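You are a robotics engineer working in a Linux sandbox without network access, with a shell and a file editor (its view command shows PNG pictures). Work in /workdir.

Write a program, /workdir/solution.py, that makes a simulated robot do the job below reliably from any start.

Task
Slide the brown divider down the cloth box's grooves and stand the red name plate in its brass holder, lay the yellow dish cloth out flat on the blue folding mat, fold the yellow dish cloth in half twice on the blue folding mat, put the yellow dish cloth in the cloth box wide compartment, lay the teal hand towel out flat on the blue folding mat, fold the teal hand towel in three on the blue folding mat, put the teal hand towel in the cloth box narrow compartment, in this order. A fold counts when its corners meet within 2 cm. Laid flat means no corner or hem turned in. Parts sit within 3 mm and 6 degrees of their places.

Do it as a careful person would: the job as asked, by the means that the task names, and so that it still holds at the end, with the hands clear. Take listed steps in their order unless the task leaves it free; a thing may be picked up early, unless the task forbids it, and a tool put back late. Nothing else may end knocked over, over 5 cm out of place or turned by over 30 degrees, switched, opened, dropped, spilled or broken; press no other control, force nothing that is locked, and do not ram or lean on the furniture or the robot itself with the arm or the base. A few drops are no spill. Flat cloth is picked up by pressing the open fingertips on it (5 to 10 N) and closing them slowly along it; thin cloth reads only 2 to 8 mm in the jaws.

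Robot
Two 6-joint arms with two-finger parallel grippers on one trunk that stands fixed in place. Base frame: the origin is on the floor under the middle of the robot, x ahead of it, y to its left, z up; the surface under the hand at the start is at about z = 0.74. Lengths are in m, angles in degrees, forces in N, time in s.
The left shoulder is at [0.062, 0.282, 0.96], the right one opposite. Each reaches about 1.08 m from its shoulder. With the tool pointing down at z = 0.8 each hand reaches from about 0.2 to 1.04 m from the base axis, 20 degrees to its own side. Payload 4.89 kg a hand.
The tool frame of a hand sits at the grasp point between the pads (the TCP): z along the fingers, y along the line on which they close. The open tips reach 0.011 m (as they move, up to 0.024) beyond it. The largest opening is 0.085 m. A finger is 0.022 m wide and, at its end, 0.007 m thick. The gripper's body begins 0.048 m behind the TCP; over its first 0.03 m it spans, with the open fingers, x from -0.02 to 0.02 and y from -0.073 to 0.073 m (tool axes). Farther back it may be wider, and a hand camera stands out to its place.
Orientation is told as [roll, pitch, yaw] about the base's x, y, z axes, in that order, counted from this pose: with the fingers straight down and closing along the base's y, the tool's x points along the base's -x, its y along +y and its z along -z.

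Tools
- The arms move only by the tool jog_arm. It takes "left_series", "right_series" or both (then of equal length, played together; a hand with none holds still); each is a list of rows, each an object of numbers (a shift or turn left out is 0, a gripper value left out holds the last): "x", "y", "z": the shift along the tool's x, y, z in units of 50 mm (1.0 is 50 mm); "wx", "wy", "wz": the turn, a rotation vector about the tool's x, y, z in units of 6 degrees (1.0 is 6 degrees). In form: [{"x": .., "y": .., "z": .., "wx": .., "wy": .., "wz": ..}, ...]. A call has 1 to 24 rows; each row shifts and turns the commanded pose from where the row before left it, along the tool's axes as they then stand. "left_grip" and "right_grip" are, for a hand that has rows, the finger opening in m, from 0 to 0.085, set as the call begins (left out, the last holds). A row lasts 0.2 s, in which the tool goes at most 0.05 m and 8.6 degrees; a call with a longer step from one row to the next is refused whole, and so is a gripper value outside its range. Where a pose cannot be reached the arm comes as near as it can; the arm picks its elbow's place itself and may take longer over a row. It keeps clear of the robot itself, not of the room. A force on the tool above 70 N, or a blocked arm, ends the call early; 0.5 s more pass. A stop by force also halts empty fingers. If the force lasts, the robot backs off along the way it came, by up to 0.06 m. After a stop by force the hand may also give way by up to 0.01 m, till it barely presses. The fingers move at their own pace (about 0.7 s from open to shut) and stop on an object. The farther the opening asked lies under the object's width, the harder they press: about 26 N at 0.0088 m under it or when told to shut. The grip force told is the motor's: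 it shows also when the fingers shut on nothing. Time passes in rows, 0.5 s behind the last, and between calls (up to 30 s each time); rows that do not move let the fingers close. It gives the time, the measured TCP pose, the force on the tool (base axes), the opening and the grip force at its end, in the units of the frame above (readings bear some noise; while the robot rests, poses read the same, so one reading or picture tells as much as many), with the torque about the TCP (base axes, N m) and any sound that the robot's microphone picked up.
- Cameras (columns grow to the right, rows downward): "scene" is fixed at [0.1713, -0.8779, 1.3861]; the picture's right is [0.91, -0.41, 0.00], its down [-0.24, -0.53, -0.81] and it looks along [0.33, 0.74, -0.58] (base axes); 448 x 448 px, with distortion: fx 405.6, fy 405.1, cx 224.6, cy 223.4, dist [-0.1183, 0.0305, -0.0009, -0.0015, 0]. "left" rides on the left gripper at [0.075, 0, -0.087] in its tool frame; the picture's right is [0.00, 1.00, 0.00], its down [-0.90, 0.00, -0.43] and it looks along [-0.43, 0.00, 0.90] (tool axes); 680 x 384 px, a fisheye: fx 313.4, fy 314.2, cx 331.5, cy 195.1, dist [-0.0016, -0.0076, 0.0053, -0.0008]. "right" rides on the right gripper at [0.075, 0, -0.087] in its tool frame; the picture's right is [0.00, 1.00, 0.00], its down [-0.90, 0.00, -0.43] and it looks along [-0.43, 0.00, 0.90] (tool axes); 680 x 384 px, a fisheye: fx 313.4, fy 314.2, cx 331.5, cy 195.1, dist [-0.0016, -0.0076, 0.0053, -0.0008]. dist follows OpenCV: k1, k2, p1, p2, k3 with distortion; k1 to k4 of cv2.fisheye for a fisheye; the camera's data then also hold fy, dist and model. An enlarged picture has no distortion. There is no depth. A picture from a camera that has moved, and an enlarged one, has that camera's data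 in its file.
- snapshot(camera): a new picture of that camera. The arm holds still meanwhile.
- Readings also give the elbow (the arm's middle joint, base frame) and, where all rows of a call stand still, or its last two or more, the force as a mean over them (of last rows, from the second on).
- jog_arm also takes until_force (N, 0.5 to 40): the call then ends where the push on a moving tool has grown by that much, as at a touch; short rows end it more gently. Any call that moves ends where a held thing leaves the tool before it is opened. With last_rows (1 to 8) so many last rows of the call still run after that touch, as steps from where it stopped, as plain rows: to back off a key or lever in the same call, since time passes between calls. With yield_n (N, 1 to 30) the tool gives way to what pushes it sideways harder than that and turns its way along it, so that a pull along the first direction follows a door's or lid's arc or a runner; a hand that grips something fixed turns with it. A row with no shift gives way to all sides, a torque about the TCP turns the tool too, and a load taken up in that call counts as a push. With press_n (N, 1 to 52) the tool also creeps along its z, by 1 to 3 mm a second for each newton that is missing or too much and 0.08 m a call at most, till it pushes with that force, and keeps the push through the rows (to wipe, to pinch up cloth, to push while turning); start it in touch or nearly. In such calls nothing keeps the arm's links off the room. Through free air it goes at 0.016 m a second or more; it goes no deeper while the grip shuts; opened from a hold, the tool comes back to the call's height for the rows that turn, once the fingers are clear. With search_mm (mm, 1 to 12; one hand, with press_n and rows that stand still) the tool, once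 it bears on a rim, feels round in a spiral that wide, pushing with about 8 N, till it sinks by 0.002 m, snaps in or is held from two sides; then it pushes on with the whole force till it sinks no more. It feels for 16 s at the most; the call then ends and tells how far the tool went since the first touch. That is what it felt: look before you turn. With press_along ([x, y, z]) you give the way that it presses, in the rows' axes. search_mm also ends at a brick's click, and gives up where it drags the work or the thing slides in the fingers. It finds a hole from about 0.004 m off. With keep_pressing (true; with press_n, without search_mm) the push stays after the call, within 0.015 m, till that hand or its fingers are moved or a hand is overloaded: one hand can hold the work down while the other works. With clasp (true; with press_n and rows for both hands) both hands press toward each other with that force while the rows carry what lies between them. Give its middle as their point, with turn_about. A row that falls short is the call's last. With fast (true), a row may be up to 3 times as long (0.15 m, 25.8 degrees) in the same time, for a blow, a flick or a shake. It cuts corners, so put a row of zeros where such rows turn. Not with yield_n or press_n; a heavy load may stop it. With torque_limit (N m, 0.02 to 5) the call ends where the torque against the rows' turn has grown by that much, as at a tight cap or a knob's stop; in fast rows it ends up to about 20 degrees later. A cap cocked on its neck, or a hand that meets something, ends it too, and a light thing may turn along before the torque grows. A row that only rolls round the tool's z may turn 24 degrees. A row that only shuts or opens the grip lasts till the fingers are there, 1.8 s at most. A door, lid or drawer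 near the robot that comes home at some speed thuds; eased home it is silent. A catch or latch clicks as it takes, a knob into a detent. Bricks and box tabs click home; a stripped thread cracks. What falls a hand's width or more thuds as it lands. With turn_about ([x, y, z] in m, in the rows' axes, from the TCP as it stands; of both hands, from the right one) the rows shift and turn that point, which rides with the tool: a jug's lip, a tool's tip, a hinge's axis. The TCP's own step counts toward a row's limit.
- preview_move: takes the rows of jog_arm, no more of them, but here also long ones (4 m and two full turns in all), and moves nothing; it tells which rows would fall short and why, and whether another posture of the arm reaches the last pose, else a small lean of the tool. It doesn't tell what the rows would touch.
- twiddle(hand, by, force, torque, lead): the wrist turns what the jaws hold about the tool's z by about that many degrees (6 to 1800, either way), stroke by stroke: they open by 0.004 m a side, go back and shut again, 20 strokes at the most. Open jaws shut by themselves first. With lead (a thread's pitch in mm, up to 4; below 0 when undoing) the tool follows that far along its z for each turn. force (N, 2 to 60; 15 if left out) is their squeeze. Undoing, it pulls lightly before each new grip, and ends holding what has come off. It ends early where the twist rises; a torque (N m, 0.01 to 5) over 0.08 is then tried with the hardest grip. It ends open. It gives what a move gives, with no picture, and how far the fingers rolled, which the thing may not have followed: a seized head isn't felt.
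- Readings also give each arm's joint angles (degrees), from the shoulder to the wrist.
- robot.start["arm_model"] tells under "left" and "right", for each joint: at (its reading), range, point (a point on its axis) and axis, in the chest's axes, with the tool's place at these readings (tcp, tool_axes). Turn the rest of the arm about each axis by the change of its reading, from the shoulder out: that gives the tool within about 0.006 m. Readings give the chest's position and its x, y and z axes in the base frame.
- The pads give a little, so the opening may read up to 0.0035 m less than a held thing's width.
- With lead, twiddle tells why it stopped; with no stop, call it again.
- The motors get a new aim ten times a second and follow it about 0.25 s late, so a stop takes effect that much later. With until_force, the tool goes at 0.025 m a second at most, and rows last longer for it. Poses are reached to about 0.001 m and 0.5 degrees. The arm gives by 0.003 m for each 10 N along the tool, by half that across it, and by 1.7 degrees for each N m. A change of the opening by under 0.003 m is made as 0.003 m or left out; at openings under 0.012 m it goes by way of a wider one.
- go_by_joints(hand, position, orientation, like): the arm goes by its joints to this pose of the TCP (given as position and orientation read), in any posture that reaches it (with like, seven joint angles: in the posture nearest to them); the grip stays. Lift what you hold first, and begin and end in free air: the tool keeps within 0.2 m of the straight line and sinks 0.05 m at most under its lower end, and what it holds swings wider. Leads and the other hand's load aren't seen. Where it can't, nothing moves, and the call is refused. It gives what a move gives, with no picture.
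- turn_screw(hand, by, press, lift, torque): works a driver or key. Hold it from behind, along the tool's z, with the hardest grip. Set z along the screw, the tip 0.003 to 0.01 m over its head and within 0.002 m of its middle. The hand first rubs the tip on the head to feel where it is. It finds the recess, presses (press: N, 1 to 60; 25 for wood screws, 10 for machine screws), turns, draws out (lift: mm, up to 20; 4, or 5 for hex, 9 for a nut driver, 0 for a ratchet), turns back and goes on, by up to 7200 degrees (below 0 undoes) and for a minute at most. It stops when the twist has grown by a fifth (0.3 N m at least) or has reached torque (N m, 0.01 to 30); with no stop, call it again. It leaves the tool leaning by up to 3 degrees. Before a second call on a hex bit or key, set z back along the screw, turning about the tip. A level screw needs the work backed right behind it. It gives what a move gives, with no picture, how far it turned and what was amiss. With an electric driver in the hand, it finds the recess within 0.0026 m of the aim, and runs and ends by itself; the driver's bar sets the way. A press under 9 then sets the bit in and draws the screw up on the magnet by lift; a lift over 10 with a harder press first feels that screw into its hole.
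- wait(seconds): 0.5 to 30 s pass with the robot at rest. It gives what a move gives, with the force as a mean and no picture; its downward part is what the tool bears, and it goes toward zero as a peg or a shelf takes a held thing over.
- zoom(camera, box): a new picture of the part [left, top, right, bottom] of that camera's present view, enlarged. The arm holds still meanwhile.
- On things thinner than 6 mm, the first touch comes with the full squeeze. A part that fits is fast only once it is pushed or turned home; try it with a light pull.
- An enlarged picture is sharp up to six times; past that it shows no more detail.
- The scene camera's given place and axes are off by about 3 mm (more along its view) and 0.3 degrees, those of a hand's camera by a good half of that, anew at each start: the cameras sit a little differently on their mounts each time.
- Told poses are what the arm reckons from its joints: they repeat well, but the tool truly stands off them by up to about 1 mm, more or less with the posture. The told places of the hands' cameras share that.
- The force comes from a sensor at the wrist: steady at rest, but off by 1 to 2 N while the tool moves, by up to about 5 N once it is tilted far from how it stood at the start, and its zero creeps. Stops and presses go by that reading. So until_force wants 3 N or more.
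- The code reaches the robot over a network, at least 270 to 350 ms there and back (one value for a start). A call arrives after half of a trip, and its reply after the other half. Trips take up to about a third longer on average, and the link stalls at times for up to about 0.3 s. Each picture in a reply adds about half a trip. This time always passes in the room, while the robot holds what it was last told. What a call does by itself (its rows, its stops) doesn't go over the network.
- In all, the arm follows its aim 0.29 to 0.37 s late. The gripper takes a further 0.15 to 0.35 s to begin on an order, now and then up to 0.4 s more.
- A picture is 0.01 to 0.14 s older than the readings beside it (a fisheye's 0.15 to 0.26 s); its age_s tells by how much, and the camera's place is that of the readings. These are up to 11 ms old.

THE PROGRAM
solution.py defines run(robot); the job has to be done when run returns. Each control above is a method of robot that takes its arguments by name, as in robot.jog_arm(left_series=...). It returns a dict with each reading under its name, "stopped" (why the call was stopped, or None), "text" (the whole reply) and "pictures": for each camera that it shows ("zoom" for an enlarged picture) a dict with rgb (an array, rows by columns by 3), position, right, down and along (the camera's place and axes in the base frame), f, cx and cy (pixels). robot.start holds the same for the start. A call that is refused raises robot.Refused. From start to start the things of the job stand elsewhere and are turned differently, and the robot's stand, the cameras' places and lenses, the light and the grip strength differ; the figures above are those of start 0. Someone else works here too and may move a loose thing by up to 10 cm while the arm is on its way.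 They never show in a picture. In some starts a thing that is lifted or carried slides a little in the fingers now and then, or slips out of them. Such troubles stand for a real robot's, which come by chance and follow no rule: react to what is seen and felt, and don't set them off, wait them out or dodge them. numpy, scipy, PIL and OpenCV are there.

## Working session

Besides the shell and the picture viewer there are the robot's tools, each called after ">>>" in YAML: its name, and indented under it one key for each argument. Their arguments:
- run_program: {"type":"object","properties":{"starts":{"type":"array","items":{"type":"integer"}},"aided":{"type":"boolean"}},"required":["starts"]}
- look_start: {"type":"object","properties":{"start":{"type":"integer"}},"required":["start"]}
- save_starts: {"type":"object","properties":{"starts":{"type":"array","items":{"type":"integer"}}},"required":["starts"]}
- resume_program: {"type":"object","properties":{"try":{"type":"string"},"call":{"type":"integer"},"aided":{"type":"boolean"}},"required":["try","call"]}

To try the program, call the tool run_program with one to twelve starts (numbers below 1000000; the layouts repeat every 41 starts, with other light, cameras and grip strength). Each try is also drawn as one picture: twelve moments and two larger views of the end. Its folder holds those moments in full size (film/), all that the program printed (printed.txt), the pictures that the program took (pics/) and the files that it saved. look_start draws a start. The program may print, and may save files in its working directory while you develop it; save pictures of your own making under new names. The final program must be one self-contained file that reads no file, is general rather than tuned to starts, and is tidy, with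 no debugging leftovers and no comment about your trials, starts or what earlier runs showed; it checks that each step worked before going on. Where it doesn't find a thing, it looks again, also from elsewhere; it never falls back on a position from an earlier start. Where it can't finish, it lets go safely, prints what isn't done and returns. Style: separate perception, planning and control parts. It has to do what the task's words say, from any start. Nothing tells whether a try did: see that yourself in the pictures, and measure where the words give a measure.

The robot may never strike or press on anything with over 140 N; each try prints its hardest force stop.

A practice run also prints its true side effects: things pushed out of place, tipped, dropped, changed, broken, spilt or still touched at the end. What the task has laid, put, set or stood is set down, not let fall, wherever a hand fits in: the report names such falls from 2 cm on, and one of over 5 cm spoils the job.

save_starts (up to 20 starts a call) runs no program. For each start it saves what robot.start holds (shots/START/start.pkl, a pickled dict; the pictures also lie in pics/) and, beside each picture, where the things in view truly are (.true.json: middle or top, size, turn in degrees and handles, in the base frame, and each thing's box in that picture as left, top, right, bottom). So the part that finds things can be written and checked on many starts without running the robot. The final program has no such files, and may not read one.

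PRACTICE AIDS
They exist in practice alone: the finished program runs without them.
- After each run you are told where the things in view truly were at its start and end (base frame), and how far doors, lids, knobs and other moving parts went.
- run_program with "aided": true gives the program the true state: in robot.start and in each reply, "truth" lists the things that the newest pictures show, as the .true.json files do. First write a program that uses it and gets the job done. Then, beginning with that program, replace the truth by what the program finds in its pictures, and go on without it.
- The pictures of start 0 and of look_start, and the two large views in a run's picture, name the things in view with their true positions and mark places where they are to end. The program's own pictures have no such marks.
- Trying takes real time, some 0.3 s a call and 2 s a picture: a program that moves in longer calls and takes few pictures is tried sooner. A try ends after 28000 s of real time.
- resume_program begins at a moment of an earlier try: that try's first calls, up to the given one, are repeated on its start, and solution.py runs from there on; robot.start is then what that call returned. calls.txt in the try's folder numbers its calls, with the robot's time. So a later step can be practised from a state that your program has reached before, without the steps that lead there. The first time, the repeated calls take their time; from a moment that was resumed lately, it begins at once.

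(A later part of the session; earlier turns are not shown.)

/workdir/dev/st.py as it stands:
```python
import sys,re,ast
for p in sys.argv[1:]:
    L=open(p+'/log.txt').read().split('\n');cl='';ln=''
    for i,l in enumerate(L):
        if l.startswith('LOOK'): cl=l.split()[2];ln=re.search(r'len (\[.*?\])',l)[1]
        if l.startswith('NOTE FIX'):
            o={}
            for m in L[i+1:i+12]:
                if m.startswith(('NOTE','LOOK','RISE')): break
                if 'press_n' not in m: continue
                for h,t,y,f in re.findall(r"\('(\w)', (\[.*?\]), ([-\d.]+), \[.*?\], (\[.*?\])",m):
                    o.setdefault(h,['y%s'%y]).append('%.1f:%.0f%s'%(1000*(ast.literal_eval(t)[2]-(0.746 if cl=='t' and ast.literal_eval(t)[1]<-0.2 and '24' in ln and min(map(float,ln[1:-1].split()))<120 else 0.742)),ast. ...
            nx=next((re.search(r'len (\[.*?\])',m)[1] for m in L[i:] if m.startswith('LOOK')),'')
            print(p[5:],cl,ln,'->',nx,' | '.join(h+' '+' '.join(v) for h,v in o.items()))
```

```bash
cd /workdir; cat src/00_head.py src/26_plan_cloth.py
```

```text
"""Fit the cloth box with its divider and name plate, then flatten, fold and stow two cloths.

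Parts: geometry, perception (pictures -> things), planning (things -> poses),
control (poses -> robot calls) and the job, which looks, acts and checks.
Lengths are in metres, angles in degrees, all in the base frame.
"""
from dataclasses import dataclass, field, replace
from itertools import combinations, product, takewhile

import cv2
import numpy as np
from scipy import ndimage
from scipy.optimize import least_squares, minimize
from scipy.spatial.transform import Rotation

HANDS = ("left", "right")
SIDE = {"left": 1.0, "right": -1.0}
OTHER = {"left": "right", "right": "left"}

TABLE_Z = 0.740
MAT_Z = TABLE_Z + 0.002
BOX_FLOOR_Z = TABLE_Z + 0.006
TIP_REACH = 0.024                     # shut fingertips beyond the TCP
FINGER_HALF_WIDTH = 0.011
FINGERTIP = 0.007                     # thickness of a finger's end
WIDE_OPEN = 0.085
CAMERA_MOUNT = np.array([0.075, 0.0, -0.087])
CAMERA_TILT = 25.5
CAMERA_CLEAR_ROWS = 232               # picture rows that the fingers never cover


class StepFailed(Exception):
    """A step of the job could not be finished."""


# =============================================================================
# Geometry
# =============================================================================

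TOOL_DOWN = np.diag([-1.0, 1.0, -1.0])


def unit(v):
    v = np.asarray(v, float)
    return v / max(np.linalg.norm(v), 1e-9)


def distance(a, b):
    return float(np.linalg.norm(np.subtract(a, b)))


def direction(degrees):
    return np.array([np.cos(np.radians(degrees)), np.sin(np.radians(degrees))])


def bearing(v):
    return float(np.degrees(np.arctan2(v[1], v[0])))


def left_of(v):
    return np.array([-v[1], v[0]])


def turned(v, degrees):
    return np.linalg.norm(v) * direction(bearing(v) + degrees)


def wrap(angle, around=0.0, period=360.0):
    return (angle - around + period / 2) % period + around - period / 2


def at_height(xy, z):
    xy = np.asarray(xy, float)[..., :2]
    return np.concatenate([xy, np.full(xy.shape[:-1] + (1,), z)], axis=-1)


def ramp(value, zero, one):
    """0 at `zero`, 1 at `one`, linear in between."""
    return float(np.clip((value - zero) / (one - zero), 0.0, 1.0))


def crossing(first, second):
    """Where two lines, each a point and a direction, meet."""
    normals = np.array([left_of(first[1]), left_of(second[1])])
    return np.linalg.lstsq(normals, [normals[0] @ first[0], normals[1] @ second[0]], rcond=None)[0]


def outside(outline, points):
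    """How far each point lies outside an outline (negative: inside)."""
    return np.array([-cv2.pointPolygonTest(np.float32(outline), tuple(map(float, point)), True) for point in points])


def rotation(vector):
    return cv2.Rodrigues(np.radians(np.asarray(vector, float)))[0]


def leaning(lean):
    """The rotation that tips the vertical toward the level vector `lean` (degrees)."""
    return rotation([-lean[1], lean[0], 0.0])


@dataclass
class Pose:
    """A hand's pose: where its shut fingertips are, where its camera faces, how its wrist leans."""
    tip: np.ndarray
    yaw: float
    lean: np.ndarray = field(default_factory=lambda: np.zeros(2))
    opening: float = 0.0

    @classmethod
    def from_tool(cls, tcp, axes):
        up = -axes[:, 2]
        lean = unit(up[:2]) * np.degrees(np.arccos(np.clip(up[2], -1, 1)))
        upright = leaning(lean).T @ axes @ TOOL_DOWN
        return cls(tcp + TIP_REACH * axes[:, 2], bearing(upright[:, 0]), lean)

    @property
    def axes(self):
        return leaning(self.lean) @ rotation([0.0, 0.0, self.yaw]) @ TOOL_DOWN

    @property
    def tcp(self):
        return self.tip - TIP_REACH * self.axes[:, 2]

    def shifted(self, xy=(0.0, 0.0), z=0.0):
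        return replace(self, tip=self.tip + [xy[0], xy[1], z])

    def at(self, z):
        return replace(self, tip=at_height(self.tip, z))

    def toward(self, other, share):
        return Pose(self.tip + share * (other.tip - self.tip),
                    self.yaw + share * (other.yaw - self.yaw),
                    self.lean + share * (other.lean - self.lean), other.opening)


@dataclass
class Rect:
    """A level rectangle; size[0] runs along `yaw`."""
    centre: np.ndarray
    size: np.ndarray
    yaw: float

    @classmethod
    def around(cls, points):
        """The smallest rectangle round the points, its first axis nearest to the base's x."""
        centre, size, angle = cv2.minAreaRect(np.float32(points))
        yaw = wrap(angle, period=90.0)
        swapped = round((angle - yaw) / 90.0) % 2
        return cls(np.array(centre), np.array(size[::-1] if swapped else size), yaw)

    @property
    def axes(self):
        return np.array([direction(self.yaw), direction(self.yaw + 90.0)])

    def world(self, local):
        return self.centre + np.asarray(local, float) @ self.axes

    def local(self, world):
        return (np.asarray(world, float)[..., :2] - self.centre) @ self.axes.T

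    def corners(self, margin=0.0):
        """Counter-clockwise, from the near right one."""
        return self.world(np.array([[-1, -1], [1, -1], [1, 1], [-1, 1]]) * (self.size / 2 + margin))

    def overhang(self, points):
        """How far each point lies outside (negative: inside)."""
        return np.max(np.abs(self.local(points)) - self.size / 2, axis=-1)


@dataclass
class Frame:
    """Where a rigid thing is: its middle, and its axes as columns."""
    centre: np.ndarray
    axes: np.ndarray

    def world(self, local):
        return self.centre + np.asarray(local, float) @ self.axes.T

    def local(self, world):
        return (np.asarray(world, float) - self.centre) @ self.axes

    def moved(self, shift=(0.0, 0.0, 0.0), turn=(0.0, 0.0, 0.0)):
        """Shifted along its own axes and turned about them."""
        return Frame(self.world(shift), self.axes @ rotation(turn))

    def raised(self, z):
        return Frame(self.centre + [0.0, 0.0, z], self.axes)


# =============================================================================
# Planning: cloth
# =============================================================================

LAYER = 0.0013                        # thickness of one layer of cloth
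PINCH_OPENING, CLASP_OPENING, GATHERED = 0.048, 0.046, 0.013
CREASE_BITE, CREASE_ROLL = 0.022, 0.014
CORNER_INSET, HEM_INSET, FOLD_INSET = FINGER_HALF_WIDTH + 0.005, 0.028, 0.062
CLASPED = 0.012                       # so much of a clasped hem is in the jaws
TIGHTENING = 0.005                    # a pleat is drawn so far past the hem, to set its lower crease
OFF_MIDDLE = 0.02                     # a doubled side is taken so much nearer to its loose corners
STAGGER = 0.0035                      # so far one of two hems may lie behind the other
TOP_THIRD = 0.308                     # share of a pleated cloth that its top layer takes
LAYING_LEAN = 25.0
LEAST_PINCH_GAP = 0.10
MOSTLY_OPEN = 0.66                    # share of the cloth's area


@dataclass
class Pinch:
    """The fingertips gather a ridge of cloth at `point` as they shut along `across`.

    In a one-sided pinch the inner finger, to which `across` points, stays where it is.
    """
    point: np.ndarray
    across: np.ndarray
    opening: float = PINCH_OPENING
    layers: int = 1
    one_sided: bool = False
    step: float = 0.0         # the outer fingertip stands so much lower than the inner one
    roll: float = 0.0         # the pressing hand draws the top so far inward before it shuts

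    @classmethod
    def at_edge(cls, edge, inward, bite, layers=1, roll=0.0):
        """The outer finger comes down beside the cloth and sweeps all layers up against the inner one."""
        return cls(edge + (bite + roll - 0.005) * inward, inward, bite + roll + 0.008, layers, True, 0.0007 * layers, roll=roll)

    @classmethod
    def on_line(cls, point, inward, bite):
        """Both fingers stand on the cloth and raise a ridge whose top is at that point."""
        return cls(point + (bite / 2 - 0.004) * inward, inward, bite + 0.002, one_sided=True)

    @property
    def yaw(self):
        return bearing(self.across) + 90.0

    @property
    def poses(self):
        """The hand as it hovers, lands, begins to shut and has gathered the cloth."""
        shut = replace(self.held(self.point, self.layers * LAYER), opening=GATHERED)
        opened = replace(shut, opening=self.opening)
        if self.one_sided:
            lean = -np.degrees(self.step / self.opening) * self.across
            opened = replace(opened.shifted((0.005 - self.opening / 2) * self.across), lean=lean)
            shut = replace(shut, lean=lean - 2.2 * self.across)
        landed = opened.shifted(-self.roll * self.across)
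        return [landed.shifted(z=0.005), landed, opened, shut]

    def touches(self, outline):
        """Whether an open finger would come down on what lies within the outline."""
        middle = self.poses[1].tip[:2]
        return outside(outline, [middle + way * (self.opening + FINGERTIP) / 2 * self.across for way in (1, -1)]).min() < 0.015

    def held(self, xy, height, turn=0.0):
        return Pose(at_height(xy, MAT_Z + height), self.yaw + turn)


def vertex_pinch(cloth, vertex, toward, inset=CORNER_INSET):
    """A pinch at a vertex, across the leg that points most nearly toward a place."""
    if not 68.0 < vertex.angle < 125.0:
        return Pinch.at_edge(vertex.point, vertex.inward, cloth.bite)
    way = int(np.argmax([leg @ (toward - vertex.point) for leg in vertex.legs]))
    inset += 0.01 * ramp(vertex.angle, 88.0, 68.0)
    return Pinch.at_edge(vertex.point + inset * vertex.legs[way], left_of(vertex.legs[way]) * (1, -1)[way], cloth.bite)


def facing_offsets(sheet, side, inset):
    """For both ends of a side: the offset from its middle, and that of the place across from it on the opposite side."""
    return [(end * (sheet.lengths[side] / 2 - inset), -end * (sheet.lengths[side - 2] / 2 - inset)) for end in (-1, 1)]


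def opening_pairs(cloth, shape):
    """Pairs of pinches by which the lifted cloth should fall more open, as (merit, pinches)."""
    options = []
    count = len(shape.outline)
    for vertex, way in product(shape.vertices, (1, -1)):
        steps = shape.edge_end(vertex, way)
        end = (vertex.index + way * steps) % count
        rim = shape.rim.take(vertex.index + way * np.arange(min(steps, 80)), mode="wrap")
        hem = vertex.cornerness * (0.4 + 0.6 * ramp(np.median(rim), 0.014, 0.006))
        length = distance(vertex.point, shape.outline[end])
        if length > cloth.side + 0.015:
            continue
        mates = [v for v in shape.vertices if abs(wrap(v.index - end, period=count)) < 8]
        if mates:
            merit = hem * (1.0 + 2.0 * ramp(length, 0.1, cloth.side) + mates[0].cornerness)
            mate = vertex_pinch(cloth, mates[0], vertex.point)
        else:
            end = (end - way * 20) % count
            merit = hem * (1.0 + 2.0 * ramp(length - 0.02, 0.1, cloth.side))
            mate = Pinch.at_edge(shape.outline[end], shape.inward[end], cloth.bite)
        options.append((merit, [vertex_pinch(cloth, vertex, shape.outline[end]), mate]))
    for first, second in combinations(shape.vertices, 2):
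        length = distance(first.point, second.point)
        merit = sum(0.4 * v.cornerness + 0.15 * ramp(v.blunt, 0.005, 0.002) for v in (first, second))
        merit += 0.4 * ramp(length, 0.1, 0.3)
        if length < cloth.side + 0.015:
            merit += 1.2 * first.cornerness * second.cornerness
        options.append((merit, [vertex_pinch(cloth, first, second.point), vertex_pinch(cloth, second, first.point)]))
    return options


def hem_pairs(cloth, shape):
    """Pairs of pinches at the ends of each side of a cloth that lies mostly open, as (merit, pinches)."""
    corners = [min(shape.vertices, key=lambda v: distance(v.point, corner) - 0.03 * v.cornerness + 4 * v.blunt)
               for corner in shape.bounds.corners()]
    options = []
    for first, second in zip(corners, corners[1:] + corners[:1]):
        merit = 3.0 * ramp(distance(first.point, second.point), 0.7 * cloth.side, 0.97 * cloth.side)
        merit += sum(vertex.cornerness + 0.4 * ramp(shape.rise(vertex.point), 0.008, 0.002) for vertex in (first, second))
        merit += 0.3 * abs(unit(second.point - first.point)[0])
        options.append((merit, [vertex_pinch(cloth, first, second.point, HEM_INSET),
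                                vertex_pinch(cloth, second, first.point, HEM_INSET)]))
    return options


def triangle_pairs(cloth, shape):
    """For a cloth folded along a diagonal: an end of the fold, and the upper of the two corners opposite it."""
    first, second = max(combinations(shape.vertices, 2), key=lambda pair: distance(pair[0].point, pair[1].point))
    if distance(first.point, second.point) < 1.1 * cloth.side:
        return []
    options = []
    for apex, end in product(shape.vertices, (first, second)):
        if min(distance(apex.point, first.point), distance(apex.point, second.point)) > 0.6 * cloth.side:
            upper = Pinch(apex.point + (PINCH_OPENING / 2 + 0.016) * apex.inward, apex.inward, layers=2)
            options.append((4.5 * apex.cornerness, [upper, vertex_pinch(cloth, end, apex.point)]))
    return options


def lifting_options(cloth, shape, one_handed, keep_off):
    """Sets of one or two pinches to lift a cloth by and lay it down more open, the most promising first."""
    if shape.area > MOSTLY_OPEN * cloth.side ** 2:
        pairs = hem_pairs(cloth, shape)
    else:
        pairs = opening_pairs(cloth, shape) + triangle_pairs(cloth, shape)
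    options = [(merit, pinches) for merit, pinches in pairs
               if distance(pinches[0].point, pinches[1].point) >= LEAST_PINCH_GAP and not one_handed]
    options += [(0.5 * vertex.cornerness + 0.1 * ramp(vertex.blunt, 0.005, 0.002),
                 [Pinch.at_edge(vertex.point, vertex.inward, cloth.bite)]) for vertex in shape.vertices]
    options += [(0.0, [Pinch.at_edge(edge, inward, cloth.bite)]) for edge, inward in zip(shape.outline[::50], shape.inward[::50])]
    return [pinches for _, pinches in sorted(options, key=lambda option: -option[0])
            if keep_off is None or not any(pinch.touches(keep_off) for pinch in pinches)]


def vault(pose, xy, z, lean=(0.0, 0.0)):
    """From the pose to a place, over a hump that keeps the held cloth slack."""
    goal = Pose(at_height(xy, z), pose.yaw, pose.lean + lean)
    return [pose.toward(goal, share).shifted(z=0.3 * distance(pose.tip[:2], xy)) for share in (0.36, 0.64)] + [goal]


def slipping_off(track, way):
    """The track, and after it the pose to which the slackened fingers slip off what they held."""
    return track + [track[-1].shifted(0.018 * way, 0.012)]


def uncurling_track(pose, way, goal):
    """Clasp the hem that stands up at the pose, take it back till it is bent the other way, and lay it on the goal."""
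    clasp = [replace(pose, opening=CLASP_OPENING), replace(pose, opening=GATHERED)]
    bent = vault(pose, pose.tip[:2] - 0.075 * way, pose.tip[2] + 0.021, LAYING_LEAN * way)
    return slipping_off(clasp + bent + vault(bent[-1], goal - CLASPED * way, pose.tip[2] + 0.011), way)


def landing_track(cloth, pose, way, onward=0.01):
    """Set a pinched hem down at the pose, then take the curl out of it and lay it that much farther on."""
    hem = pose.tip[:2] + cloth.bite * way
    return [pose] + uncurling_track(pose.shifted((cloth.bite / 2 - 0.003) * way, -0.001), way, hem + onward * way)


def dragging_track(cloth, pinch, site):
    """Let the cloth hang from one pinch, then draw it across the site with its hollow side up."""
    turn = wrap(site.yaw - 90.0 - bearing(pinch.across), period=180.0)
    way = direction(bearing(pinch.across) + turn)
    places = [(-0.19, 1.27 * cloth.side), (-0.19, 1.1 * cloth.side), (0.08, 0.03), (0.11, 0.005)]
    *drawn, last = (pinch.held(site.world([-0.03, 0.0]) + along * way, height, turn) for along, height in places)
    return pinch.poses + [pinch.held(pinch.point, 0.18)] + drawn + landing_track(cloth, last, way)


def hanging_tracks(cloth, pinches, site):
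    """Lift the cloth by two pinches till it hangs over the site, the hands side by side."""
    line = pinches[0].point - pinches[1].point
    middle = pinches[1].point + line / 2
    turn = wrap(site.yaw + 90.0 - bearing(line), period=180.0)
    height = cloth.side + 0.02
    tracks = []
    for pinch, sign in zip(pinches, (1, -1)):
        twist = turn + wrap(bearing(line) - pinch.yaw, period=180.0)
        track = pinch.poses
        for share, z in ((0.0, 0.08), (0.25, 0.2), (0.5, height), (0.75, height), (1.0, height)):
            xy = middle + share * (site.world([-0.03, 0.0]) - middle)
            xy = xy + sign * np.linalg.norm(line) / 2 * direction(bearing(line) + share * turn)
            track.append(pinch.held(xy, z, share * twist))
        tracks.append(track)
    return tracks


def laying_path(cloth, pinches, hanging, site):
    """From hanging taut between the hands, draw the cloth down onto the site, the way that turns it over."""
    line = pinches[0].point - pinches[1].point
    way = np.copysign(1.0, -line[1] * left_of(line) @ sum(pinch.across for pinch in pinches))
    gap = distance(hanging["left"].tip, hanging["right"].tip) - 0.003
    middle = max(0.0, gap / 2 - 0.135)
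    end = cloth.side / 2 - cloth.bite - 0.005
    profile = [(end - cloth.side - 0.015, cloth.side), (end - cloth.side - 0.005, cloth.side - 0.05), (end - 0.03, 0.024), (end, 0.005)]
    tracks = []
    for hand in HANDS:
        *drawn, last = (replace(hanging[hand], tip=at_height(site.world([way * x, middle + SIDE[hand] * gap / 2]), MAT_Z + z),
                                opening=0.0) for x, z in profile)
        track = drawn + landing_track(cloth, last, way * site.axes[0])
        tracks.append([within_reach(hand, pose, spare=0.008) for pose in track])
    return [dict(zip(HANDS, poses)) for poses in zip(*tracks)]


def turned_in_flaps(cloth, shape):
    """Where a nearly flat cloth falls short of its square, as (how far, place on its outline, way out), corners first."""
    square = shape.sheet.full_square(cloth.side)
    border = np.concatenate([np.linspace(start, end, 6)[:-1] for start, end in zip(square, np.roll(square, -1, axis=0))])
    flaps = []
    for count, point in enumerate(border):
        index = np.linalg.norm(shape.outline - point, axis=1).argmin()
        crease, corner = shape.outline[index], count % 5 == 0
        length, way = distance(point, crease), unit(point - crease)
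        if length < 0.006 or way @ shape.inward[index] > 0.0:
            continue
        if corner:
            crease = crease + left_of(way) * np.clip(left_of(way) @ (square.mean(axis=0) - crease) / 14, -0.01, 0.01)
        flaps.append((length + corner, (length, crease, way)))
    return [flap for _, flap in sorted(flaps, key=lambda flap: -flap[0])]


def smoothing_track(cloth, length, crease, way, ground=MAT_Z):
    """Lay down a flap that stands up at the cloth's edge."""
    border = crease + length * way
    clasp = Pose(at_height(border - max(length, cloth.bite / 2) * way, ground + 0.004), bearing(way) + 90.0)
    return uncurling_track(clasp, way, border)


def stroking_track(start, shift, z):
    """Press on the cloth at a place and draw it along."""
    end = Pose(at_height(start + shift, z), bearing(shift))
    return [end.shifted(-shift, 0.006), end, end.shifted(z=0.03)]


def tautening_strokes(cloth, sheet):
    """Strokes that draw out the corners of a wrinkled cloth which fall farthest short of its square."""
    square = sheet.full_square(cloth.side)
    lags = [(corner, min(square - corner, key=np.linalg.norm)) for corner in sheet.corners]
    return [stroking_track(corner + 0.04 * unit(sheet.centre - corner), lag + 0.002 * unit(lag), MAT_Z + 3 * LAYER)
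            for corner, lag in sorted(lags, key=lambda lag: -np.linalg.norm(lag[1]))[:2] if np.linalg.norm(lag) > 0.006]


def flipping(cloth, shape, side, layers, loose_way):
    """Lay a side over the cloth onto the opposite one: a single layer by its corners, a doubled one by its middle."""
    sheet, tracks = shape.sheet, []
    aside = np.copysign(OFF_MIDDLE, -left_of(sheet.inward(side)) @ loose_way)
    for offset, far_offset in facing_offsets(sheet, side, FOLD_INSET) if layers == 1 else [(aside, -aside)]:
        hem, far = sheet.hem(side, offset), sheet.hem(side + 2, far_offset)
        pinch = Pinch.at_edge(sheet.edge(side, offset), sheet.inward(side), cloth.bite + STAGGER * (layers - 1), layers)
        way = unit(far - hem)
        landing = far + (0.001 * (layers - 1) - cloth.bite) * way
        ground = max(layers * LAYER, shape.height_near(landing + cloth.bite / 2 * way) - 0.003)
        *over, last = vault(pinch.held(pinch.point, layers * LAYER), landing, MAT_Z + ground + layers * LAYER + 0.0035)
        tracks.append(pinch.poses + over + landing_track(cloth, last, way, onward=0.0))
    return tracks


def topping_track(cloth, shape, hem_way, loose_way):
    """Lay down the top one of the loose corners of a cloth folded in four."""
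    corner, way = shape.sheet.corner_toward(loose_way), -shape.sheet.inward(shape.sheet.side_facing(hem_way))
    border = corner + np.copysign(CORNER_INSET, left_of(way) @ -loose_way) * left_of(way)
    return smoothing_track(cloth, 0.0, border, way, MAT_Z + 0.006)


def pleating(cloth, sheet, side):
    """Lift the line a third in from a side and lay it on the opposite hem, which folds the cloth in three."""
    tracks = []
    for offset, far_offset in facing_offsets(sheet, side, 0.028):
        hem, far = sheet.hem(side, offset), sheet.hem(side + 2, far_offset)
        way = unit(far - hem)
        pinch = Pinch.on_line(hem + TOP_THIRD * (far - hem), way, cloth.bite)
        over = vault(pinch.held(pinch.point, LAYER), far - cloth.bite / 2 * way, MAT_Z + 0.01, LAYING_LEAN * way)
        tracks.append(slipping_off(pinch.poses + over + [over[-1].shifted(TIGHTENING * way)], way))
    return tracks


def drawing_in(sheet, side, space):
    """Take a folded cloth by its last crease, and draw it round and in over the box's wall, trailing behind the hand."""
    pinch = Pinch.at_edge(sheet.edge(side), sheet.inward(side), CREASE_BITE, 4, CREASE_ROLL)
    wall, way = space.size[1] / 2, -space.axes[1]
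    places = [(xy, 0.03) for xy in np.linspace(pinch.point, space.world([0.0, wall + 0.15]), 4)]
    places += [(space.world([0.0, y]), z) for y, z in ((wall + 0.09, 0.04), (wall + 0.03, 0.06), (wall - 0.03, 0.06),
                                                       (-0.05, 0.035), (-0.078, 0.013))]
    track, tail = pinch.poses, pinch.point + 0.06 * pinch.across
    for xy, z in places:
        tail = xy + 0.06 * unit(tail - xy)
        track.append(pinch.held(xy, z, wrap(bearing(tail - xy) - bearing(pinch.across))))
    return [slipping_off(track[:-1] + [replace(track[-1], lean=LAYING_LEAN * way)], way)]


def lifting_in(sheet, space):
    """Take a pleated strip by its thick side, lift it, and draw it in crosswise over the wall, which keeps its layers together."""
    side, offsets = sheet.side_facing(space.axes[0]), (-0.088, 0.088)
    bite = float(np.clip(sheet.depth(side) - 0.053, 0.02, 0.028))
    pinches = [Pinch.at_edge(sheet.edge(side, offset), sheet.inward(side), bite, 3) for offset in offsets]
    turn = wrap(space.yaw - bearing(pinches[0].across), period=180.0)
    way = -direction(bearing(pinches[0].across) + turn)
    places = ((-0.07, 0.125), (-0.07, 0.085), (-0.03, 0.06), (0.004, 0.045), (0.023, 0.014))
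    tracks = [pinch.poses + [pinch.held(pinch.point + 0.03 * pinch.across, 0.125)]
              + [pinch.held(space.world([0.0, 0.005]) + offset * left_of(way) + x * way, z, turn) for x, z in places]
              for pinch, offset in zip(pinches, offsets)]
    return [track + [replace(track[-1].shifted(-0.006 * way, 0.03), opening=0.026)] for track in tracks]


def squaring_strokes(cloth, sheet, space):
    """Strokes that draw the upper crease of a stowed strip out over the bottom hem, at each end where that sticks out."""
    side, tracks = sheet.side_facing(-space.axes[0]), []
    for offset, far_offset in facing_offsets(sheet, side, 0.035):
        hem, inward = sheet.edge(side, offset), sheet.inward(side)
        lag = distance(hem, sheet.edge(side + 2, far_offset)) - TOP_THIRD * cloth.side
        end, shift = hem + max(0.014, space.overhang(hem) + 0.017) * inward, -(lag + 0.002) * inward
        if 0.007 < lag < 0.03:
            tracks.append(stroking_track(end - shift, shift, BOX_FLOOR_Z + 3 * LAYER))
    return tracks


def layers_under_hand(cloth, shape):
    """How high over the mat, in layers, a finger stands that presses on the folded cloth."""
    return round(cloth.side ** 2 / shape.area + (shape.z - MAT_Z) / LAYER)


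def opening_pinches(cloth, shape, hem_way, loose_way):
    """Two pinches of the top layer of a folded cloth, behind its hem."""
    sheet, side = shape.sheet, shape.sheet.side_facing(hem_way)
    inward, room = sheet.inward(side), sheet.lengths[side] / 2 - HEM_INSET
    half = max(room, LEAST_PINCH_GAP / 2)
    aside = np.copysign(half - room, -left_of(inward) @ loose_way)
    return [replace(Pinch.on_line(sheet.edge(side, aside + end * half) + cloth.bite * inward, inward, cloth.bite),
                    layers=layers_under_hand(cloth, shape)) for end in (-1, 1)]


def unfolding_pinches(cloth, shape, loose_way):
    """Pinches of the top layer of a folded cloth, near its corners; first the one that lies farthest that way."""
    pinches = []
    for corner in sorted(shape.sheet.corners, key=lambda corner: -corner @ loose_way):
        inward = unit(shape.centre - corner)
        pinches.append(Pinch(corner + 0.06 * inward, inward, layers=layers_under_hand(cloth, shape)))
    return pinches


def clearing_tracks(cloth, shape, other, goal):
    """Tracks that each take a cloth by its edge to the goal, first those that begin nearest to the other cloth."""
    nearest = 25 * np.argsort(outside(other.outline, shape.outline[::25]))
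    pinches = [Pinch.at_edge(shape.outline[k], shape.inward[k], cloth.bite) for k in nearest]
    return [pinch.poses + [pinch.held(xy, z) for xy, z in ((pinch.point, 0.1), ((pinch.point + goal) / 2, 0.15), (goal, 0.04), (goal, 0.012))]
            for pinch in pinches if not pinch.touches(other.outline)]
```

```bash
cd /workdir; cp -r src dev/src_v11; cat dev/ed.py dev/dry.py dev/build.sh; cat src/40_bench.py src/41_job_parts.py src/31_part_hands.py; python3 dev/st.py 2>&1 | tail -40
```

```text
def sub(f,a,b,n=1):
    f='/workdir/src/'+f;s=open(f).read();assert a in s,(f,a);open(f,'w').write(s.replace(a,b) if n==0 else s.replace(a,b,n))
def cut(f,a,b,new):
    "replace from marker a up to (not including) marker b (None: to the end)"
    f='/workdir/src/'+f;s=open(f).read();i=s.index(a);j=len(s) if b is None else s.index(b,i+1);open(f,'w').write(s[:i]+new+s[j:])
# fake robot + recorded shapes: exercises the cloth job's branches
import sys,glob,pickle,random,os,traceback;sys.path.insert(0,'/workdir/dev')
from looks import *
import lib
class Fake:
    class Refused(Exception): pass
    def __init__(s):
        s.start=dict(pickle.load(open('/workdir/shots/0/start.pkl','rb')));s.r=dict(s.start);s.n=0
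    def jog_arm(s,**a):
        s.n+=1
        assert set(a)<={'left_series','right_series','left_grip','right_grip','press_n','until_force','keep_pressing'},a.keys()
        assert len({len(a[k]) for k in a if 'series' in k})==1
        for h in HANDS:
            if h+'_series' not in a:
                assert h+'_grip' not in a;continue
            rows=a[h+'_series'];assert 1<=len(rows)<=24
            R=Rotation.from_euler('xyz',s.r[h+'_orientation'],degrees=True).as_matrix()@TOOL_DOWN;p=np.array(s.r[h+'_position'],float)
            for q in rows:
                d=np.array([q.get(k,0) for k in 'xyz'])*.05;w=np.array([q.get('w'+k,0) for k in 'xyz'])*6
                assert np.linalg.norm(d)<=.05 and np.linalg.norm(w)<=8.6,(d,w)
                p=p+R@d;R=R@rotation(w)
            s.r[h+'_position']=p.tolist();s.r[h+'_orientation']=Rotation.from_matrix(R@TOOL_DOWN).as_euler('xyz',degrees=True).tolist()
            s.r[h+'_ft_force']=[0,0,a.get('press_n',0)]
            if h+'_grip' in a:
                assert 0<=a[h+'_grip']<=.085
                s.r[h+'_opening']=a[h+'_grip'] or (0.0049 if random.random()<0.9 or not seed else 0.0)
        return dict(s.r,stopped=None)
    def wait(s,seconds): return dict(s.r,stopped=None)
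def seq(d): return [f for f in sorted(glob.glob('/workdir/runs/'+d+'/look*.pkl'))]
CACHE={}
def shp(f):
    if f not in CACHE: CACHE[f]=shape_of(load_look(f))
    return CACHE[f]
hit=set()
def tr(fr,ev,arg):
    if fr.f_code.co_filename.endswith('lib.py') and fr.f_code.co_firstlineno>FIRST:
        def loc(fr,ev,arg): hit.add(fr.f_lineno);return loc
        return loc
SRC=open('/workdir/dev/lib.py').read().split('\n');FIRST=SRC.index('class ClothHands:')
for d,m,J in (('072_start22',(.52,-.03),DishClothJob),('072_start63',(.52,-.03),DishClothJob),('072_start16',(.57,-.03),HandTowelJob),('072_start21',(.57,-.03),HandTowelJob)):
  for seed in range(int(sys.argv[1]) if len(sys.argv)>1 else 2):
    random.seed(seed);F=seq(d);it=iter(F)
    rig=Rig(Fake());b=Bench(rig);b.mat=Rect(np.array(m),MAT_SIZE,0.);b.box=Rect(b.mat.world([.0075,-.35]),BOX_SIZE,0.)
    rig.obstacles=room_obstacles(b.mat)+box_obstacles(b.box,[DIVIDER,NAME_PLATE]);rig.parking={h:parking_pose(h,b.mat) for h in HANDS}
    b.find_box=lambda:b.box;b.find_cloth=lambda *a,**k:shp(next(it,None) or random.choice(F[1:]))
    lib.spot_cloth=lambda *a:Rect(b.mat.world([0,.35 if random.random()<.8 or not seed else .15]),np.array([.1,.1]),0).corners()
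    sys.settrace(tr)
    try: J(b,HAND_TOWEL).finish();print(d,seed,'done',rig.robot.n)
    except StepFailed as e: print(d,seed,e,rig.robot.n)
    withdraw(b);sys.settrace(None)
a=SRC.index('class Bench:');z=SRC.index('class ClothJob:');e=SRC.index('def run(robot):')
for n,l in enumerate(SRC,1):
    if (FIRST<n<a or z<n<e) and n not in hit and l.startswith('        ') and not l.strip().startswith(('"""','else','With','Returns')): print('unrun',n,l)
#!/bin/bash
# usage: build.sh [dev tails...]  -> solution.py ; also dev/lib.py
cd /workdir
cat src/*.py > dev/lib.py
if [ $# -eq 0 ]; then cp dev/lib.py solution.py; else cat dev/lib.py dev/log.py "$@" > solution.py; fi
python3 -m py_compile solution.py && echo built; date
# =============================================================================
# The job
# =============================================================================


class Bench:
    """What is known of the work place, and looking for things on it."""

    def __init__(self, rig):
        self.rig = rig
        self.mat = self.box = self.overview = None
        self.fitted = []

    def search(self, name, likely, spot, height=0.52, back=0.02):
        """Look from one place after another till `spot` finds the thing in a hand's picture."""
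        for hand, pose in lookouts(likely, self.rig.obstacles, height, back):
            self.rig.travel({hand: pose})
            self.overview = self.rig.snapshot(hand)
            found = spot(self.overview)
            if found is not None:
                return found
        raise StepFailed(f"the {name} is not to be seen")

    def survey(self):
        """Find the mat and tune both hand cameras by its colour and its edges."""
        rig = self.rig
        self.mat = self.search("blue folding mat", (0.5, 0.0), spot_mat, height=0.56)
        rig.parking = {hand: parking_pose(hand, self.mat) for hand in HANDS}
        rig.obstacles = room_obstacles(self.mat)
        pictures = {hand: [] for hand in HANDS}
        for poses in calibration_poses(self.mat):
            rig.travel(poses)
            for hand in HANDS:
                pictures[hand].append(rig.snapshot(hand))
        for hand in HANDS:
            rig.cast[hand] = colour_cast(pictures[hand][1], self.mat)
            balanced = [Picture(picture.data, rig.cast[hand]) for picture in pictures[hand]]
            rig.mount[hand], self.mat = mounting_error(balanced, self.mat)

    def find_box(self):
        rig = self.rig

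        def measure(picture):
            rough = spot_box(picture, self.mat)
            if rough is None:
                return None
            rig.travel({FITTING_HAND: overhead_viewpoint(FITTING_HAND, at_height(rough.centre, TABLE_Z), 0.5, rig.obstacles)})
            return measure_box(rig.close_up(FITTING_HAND, at_height(rough.corners(0.03), BOX_RIM_Z)), rough)

        beside_mat = self.mat.world([0.0, -(MAT_SIZE[1] + BOX_SIZE[1]) / 2])
        self.box = self.search("cloth box", beside_mat if self.box is None else self.box.centre, measure)
        rig.obstacles = room_obstacles(self.mat) + box_obstacles(self.box, self.fitted)
        return self.box

    def close_ups(self, hand, points, spread):
        """Enlarged pictures, from three sides, of what lies within the points."""
        pictures = []
        for view in stereo_viewpoints(hand, points[:, :2], points[:, 2].mean(), self.rig.obstacles, spread):
            self.rig.travel({hand: view})
            pictures.append(self.rig.close_up(hand, points))
        return pictures

    def find_part(self, part, likely):
        """Where a part stands or lies."""
        def measure(picture):
            rough = spot_part(part, picture, self.mat)
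            if rough is None:
                return None
            region = Rect.around(rough).corners(0.035)
            hand = FITTING_HAND if self.mat.local(rough)[:, 1].mean() < 0.12 else OTHER[FITTING_HAND]
            points = np.vstack([at_height(region, TABLE_Z), at_height(region, TABLE_Z + 0.06)])
            return measure_part(part, self.close_ups(hand, points, 0.45), part.seat(self.box))

        return set_upright(self.search(part.name, likely, measure, height=0.42, back=0.2))

    def find_cloth(self, cloth, likely):
        """How a cloth lies; measured anew if it reaches beyond the place where it was spotted."""
        def measure(picture):
            outline = spot_cloth(cloth, picture, self.mat, self.box)
            for _ in range(0 if outline is None else 3):
                region = Rect((outline.min(axis=0) + outline.max(axis=0)) / 2, np.ptp(outline, axis=0) + 0.04, 0.0)
                z = BOX_FLOOR_Z if self.box.overhang(region.centre) < 0.0 else MAT_Z
                pictures = self.close_ups(nearer_hand(region.centre), at_height(region.corners(), z + 0.005), 0.2)
                shape = measure_cloth(cloth, pictures, region.corners(0.03), z, self.box)
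                if shape is None or region.overhang(shape.seen).max() < -0.005:
                    return shape
                outline = shape.seen
            return None

        return self.search(cloth.name, likely, measure)
class PartJob:
    """Takes a part from wherever it stands or has fallen and fits it into the box."""

    def __init__(self, bench, part):
        self.bench, self.rig, self.part = bench, bench.rig, part
        self.likely = bench.mat.world([0.6 * MAT_SIZE[0], -0.1])

    def fit(self):
        bench, rig, part = self.bench, self.rig, self.part
        for _ in range(9):
            seat = part.seat(bench.find_box())
            place = bench.find_part(part, self.likely)
            self.likely = place.centre[:2]
            started = part.offset(place, seat) < 0.006 and part.corners(place)[:, 2].max() < BOX_FLOOR_Z + part.height + 0.02
            if started and press_home(rig, pressing_poses(part, seat)) < 0.002:
                bench.fitted.append(part)
                return
            legs = plan_fitting(part, place, seat, bench.mat, rig.obstacles)
            if legs:
                self.bring_to_seat(legs)
            else:
                self.lay_on_mat(place)
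        raise StepFailed(f"the {part.name} does not sit in its place")

    def carry(self, hand, goal):
        """Lift the held part and bring it over the goal. Tells whether it is still held."""
        lifted, over = carrying_frames(self.part, hand.held_frame(), goal, self.rig.obstacles)
        arrived = hand.carry(lifted, speed=0.1) and hand.carry(over)
        self.likely = hand.held_frame().centre[:2]
        return arrived

    def fetch(self, leg):
        """Pick the part up and carry it over the leg's goal. Tells the hand; or None."""
        hand = PartHand(self.rig, leg.grasp)
        if hand.take(leg.start) and self.carry(hand, leg.goal):
            return hand
        self.give_up(hand)
        return None

    def give_up(self, hand):
        """Let go; what is still held is first lowered till it rests on something."""
        if hand.holding():
            self.rig.touch_down(hand.hand, self.rig.pose(hand.hand).at(TABLE_Z), 4.0)
        hand.let_go()

    def lay_on_mat(self, place):
        """Move a part that cannot go straight to its seat to where it is easy to take."""
        leg = plan_leg(self.part, place, lying_on(self.bench.mat), HANDS, self.rig.obstacles)
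        if leg is None:
            raise StepFailed(f"the {self.part.name} lies where no hand can take it")
        hand = self.fetch(leg)
        if hand:
            hand.set_down(leg.goal)
            hand.let_go()

    def change_hands(self, giver, leg):
        """The other hand takes the part and carries it over the leg's goal. Tells that hand; or None."""
        rig, taker = self.rig, PartHand(self.rig, leg.grasp)
        if not taker.take(leg.start, **{giver.hand: rig.pose(giver.hand)}):
            giver, taker = taker, giver
        giver.let_go()
        rig.travel({taker.hand: rig.pose(taker.hand)})
        if taker.hand == leg.grasp.hand and self.carry(taker, leg.goal):
            return taker
        self.give_up(taker)
        return None

    def bring_to_seat(self, legs):
        bench, part = self.bench, self.part
        hand = self.fetch(legs[0])
        if hand and len(legs) > 1:
            hand = self.change_hands(hand, legs[1])
        if hand is None:
            return
        seat = legs[-1].goal
        for _ in range(2):
            if box_stayed(self.rig.snapshot(hand.hand), bench.box):
                break
            seat = max(part.alike(part.seat(bench.find_box())), key=lambda frame: np.trace(frame.axes.T @ seat.axes))
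            self.carry(hand, seat)
        if hand.holding() and hand.insert(seat):
            hand.let_go()
            return
        if hand.holding():
            self.carry(hand, Frame(lying_on(bench.mat).centre, seat.axes))
        self.give_up(hand)


SEATING_FORCE = 9.0


class PartHand:
    """Picking up a part, carrying it and feeling it into its seat."""

    def __init__(self, rig, grasp):
        self.rig, self.grasp, self.hand = rig, grasp, grasp.hand

    def holding(self):
        return -0.0042 < self.rig.opening(self.hand) - self.grasp.width < 0.003

    def held_frame(self):
        pose = self.rig.pose(self.hand)
        axes = pose.axes @ self.grasp.axes.T
        return Frame(pose.tip - axes @ self.grasp.tip, axes)

    def take(self, frame, **others):
        """Feel down onto the part, more narrowly if a finger meets something, and grip it. Tells whether it is held."""
        rig, hand, grasp = self.rig, self.hand, self.grasp
        if not rig.travel({hand: grasp.pose(frame, back=APPROACH), **others}, grip={hand: grasp.opening}):
            return False
        short = rig.touch_down(hand, grasp.pose(frame), 5.0)
        if short > 0.003:
            rig.move({hand: grasp.pose(frame, back=short + 0.002)}, grip=grasp.width + 0.006)
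            short = rig.touch_down(hand, grasp.pose(frame), 8.0)
        if short < GRIP_DEPTH - 0.006:
            rig.hold([hand], grip=max(grasp.width - 0.015, 0.0))
        self.grasp = replace(grasp, tip=grasp.tip - short * grasp.axes[:, 2])
        return self.holding()

    def carry(self, frame, speed=0.2):
        goal = within_reach(self.hand, self.grasp.pose(frame), spare=0.004)
        return not self.rig.move({self.hand: goal}, speed=speed) and self.holding()

    def set_down(self, frame):
        self.carry(frame.raised(0.012), speed=0.1)
        self.rig.touch_down(self.hand, self.grasp.pose(frame.raised(-0.002)), 4.0)

    def feel_in(self, aim):
        """Lower the part past the rim in stages. Tells None if it went in; else the twist of what it caught on."""
        rig, hand = self.rig, self.hand
        rim = BOX_RIM_Z - BOX_FLOOR_Z
        self.carry(aim.raised(rim + 0.012), speed=0.1)
        free = rig.steady_torque(hand)
        for depth, force in ((0.0035, 4.0), (0.010, SEATING_FORCE), (0.018, SEATING_FORCE)):
            short = rig.touch_down(hand, self.grasp.pose(aim.raised(rim - depth)), force)
            twist = (rig.steady_torque(hand) - free) @ aim.axes[:, 0]
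            if short > 0.0027 or abs(twist) > 0.15:
                return twist
        rig.touch_down(hand, self.grasp.pose(aim.raised(-0.004)), SEATING_FORCE)
        return None

    def insert(self, seat):
        """Feel the part into its seat, shifting it away from where it catches. Tells whether it went in."""
        away = None
        for across, along in ((0, 0), (0, 1.4), (0, -1.4), (0, 2.8), (-3.5, 0), (3.5, 0), (0, -2.8), (0, 4.2)):
            twist = self.feel_in(seat.moved(np.array([across, along * (away or 0.0), 0.0]) / 1000.0))
            if twist is None or not self.holding():
                return self.holding()
            away = away or -np.copysign(1.0, twist)
        self.carry(seat.raised(BOX_RIM_Z - BOX_FLOOR_Z + 0.03), speed=0.1)
        return False

    def let_go(self):
        self.rig.hold([self.hand], grip=self.grasp.opening)
        self.rig.move({self.hand: self.grasp.pose(self.held_frame(), back=APPROACH)}, speed=0.1)


def press_home(rig, poses):
    """Push on a part's top edge. Tells how far above the poses it was felt at most."""
    heights = []
    for pose in poses:
        rig.travel({FITTING_HAND: pose.shifted(z=0.03)}, clear=pose.tip[2] + 0.03, grip=0.0)
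        heights.append(rig.touch_down(FITTING_HAND, pose.shifted(z=-0.005), SEATING_FORCE) - 0.005)
    return max(heights)
```

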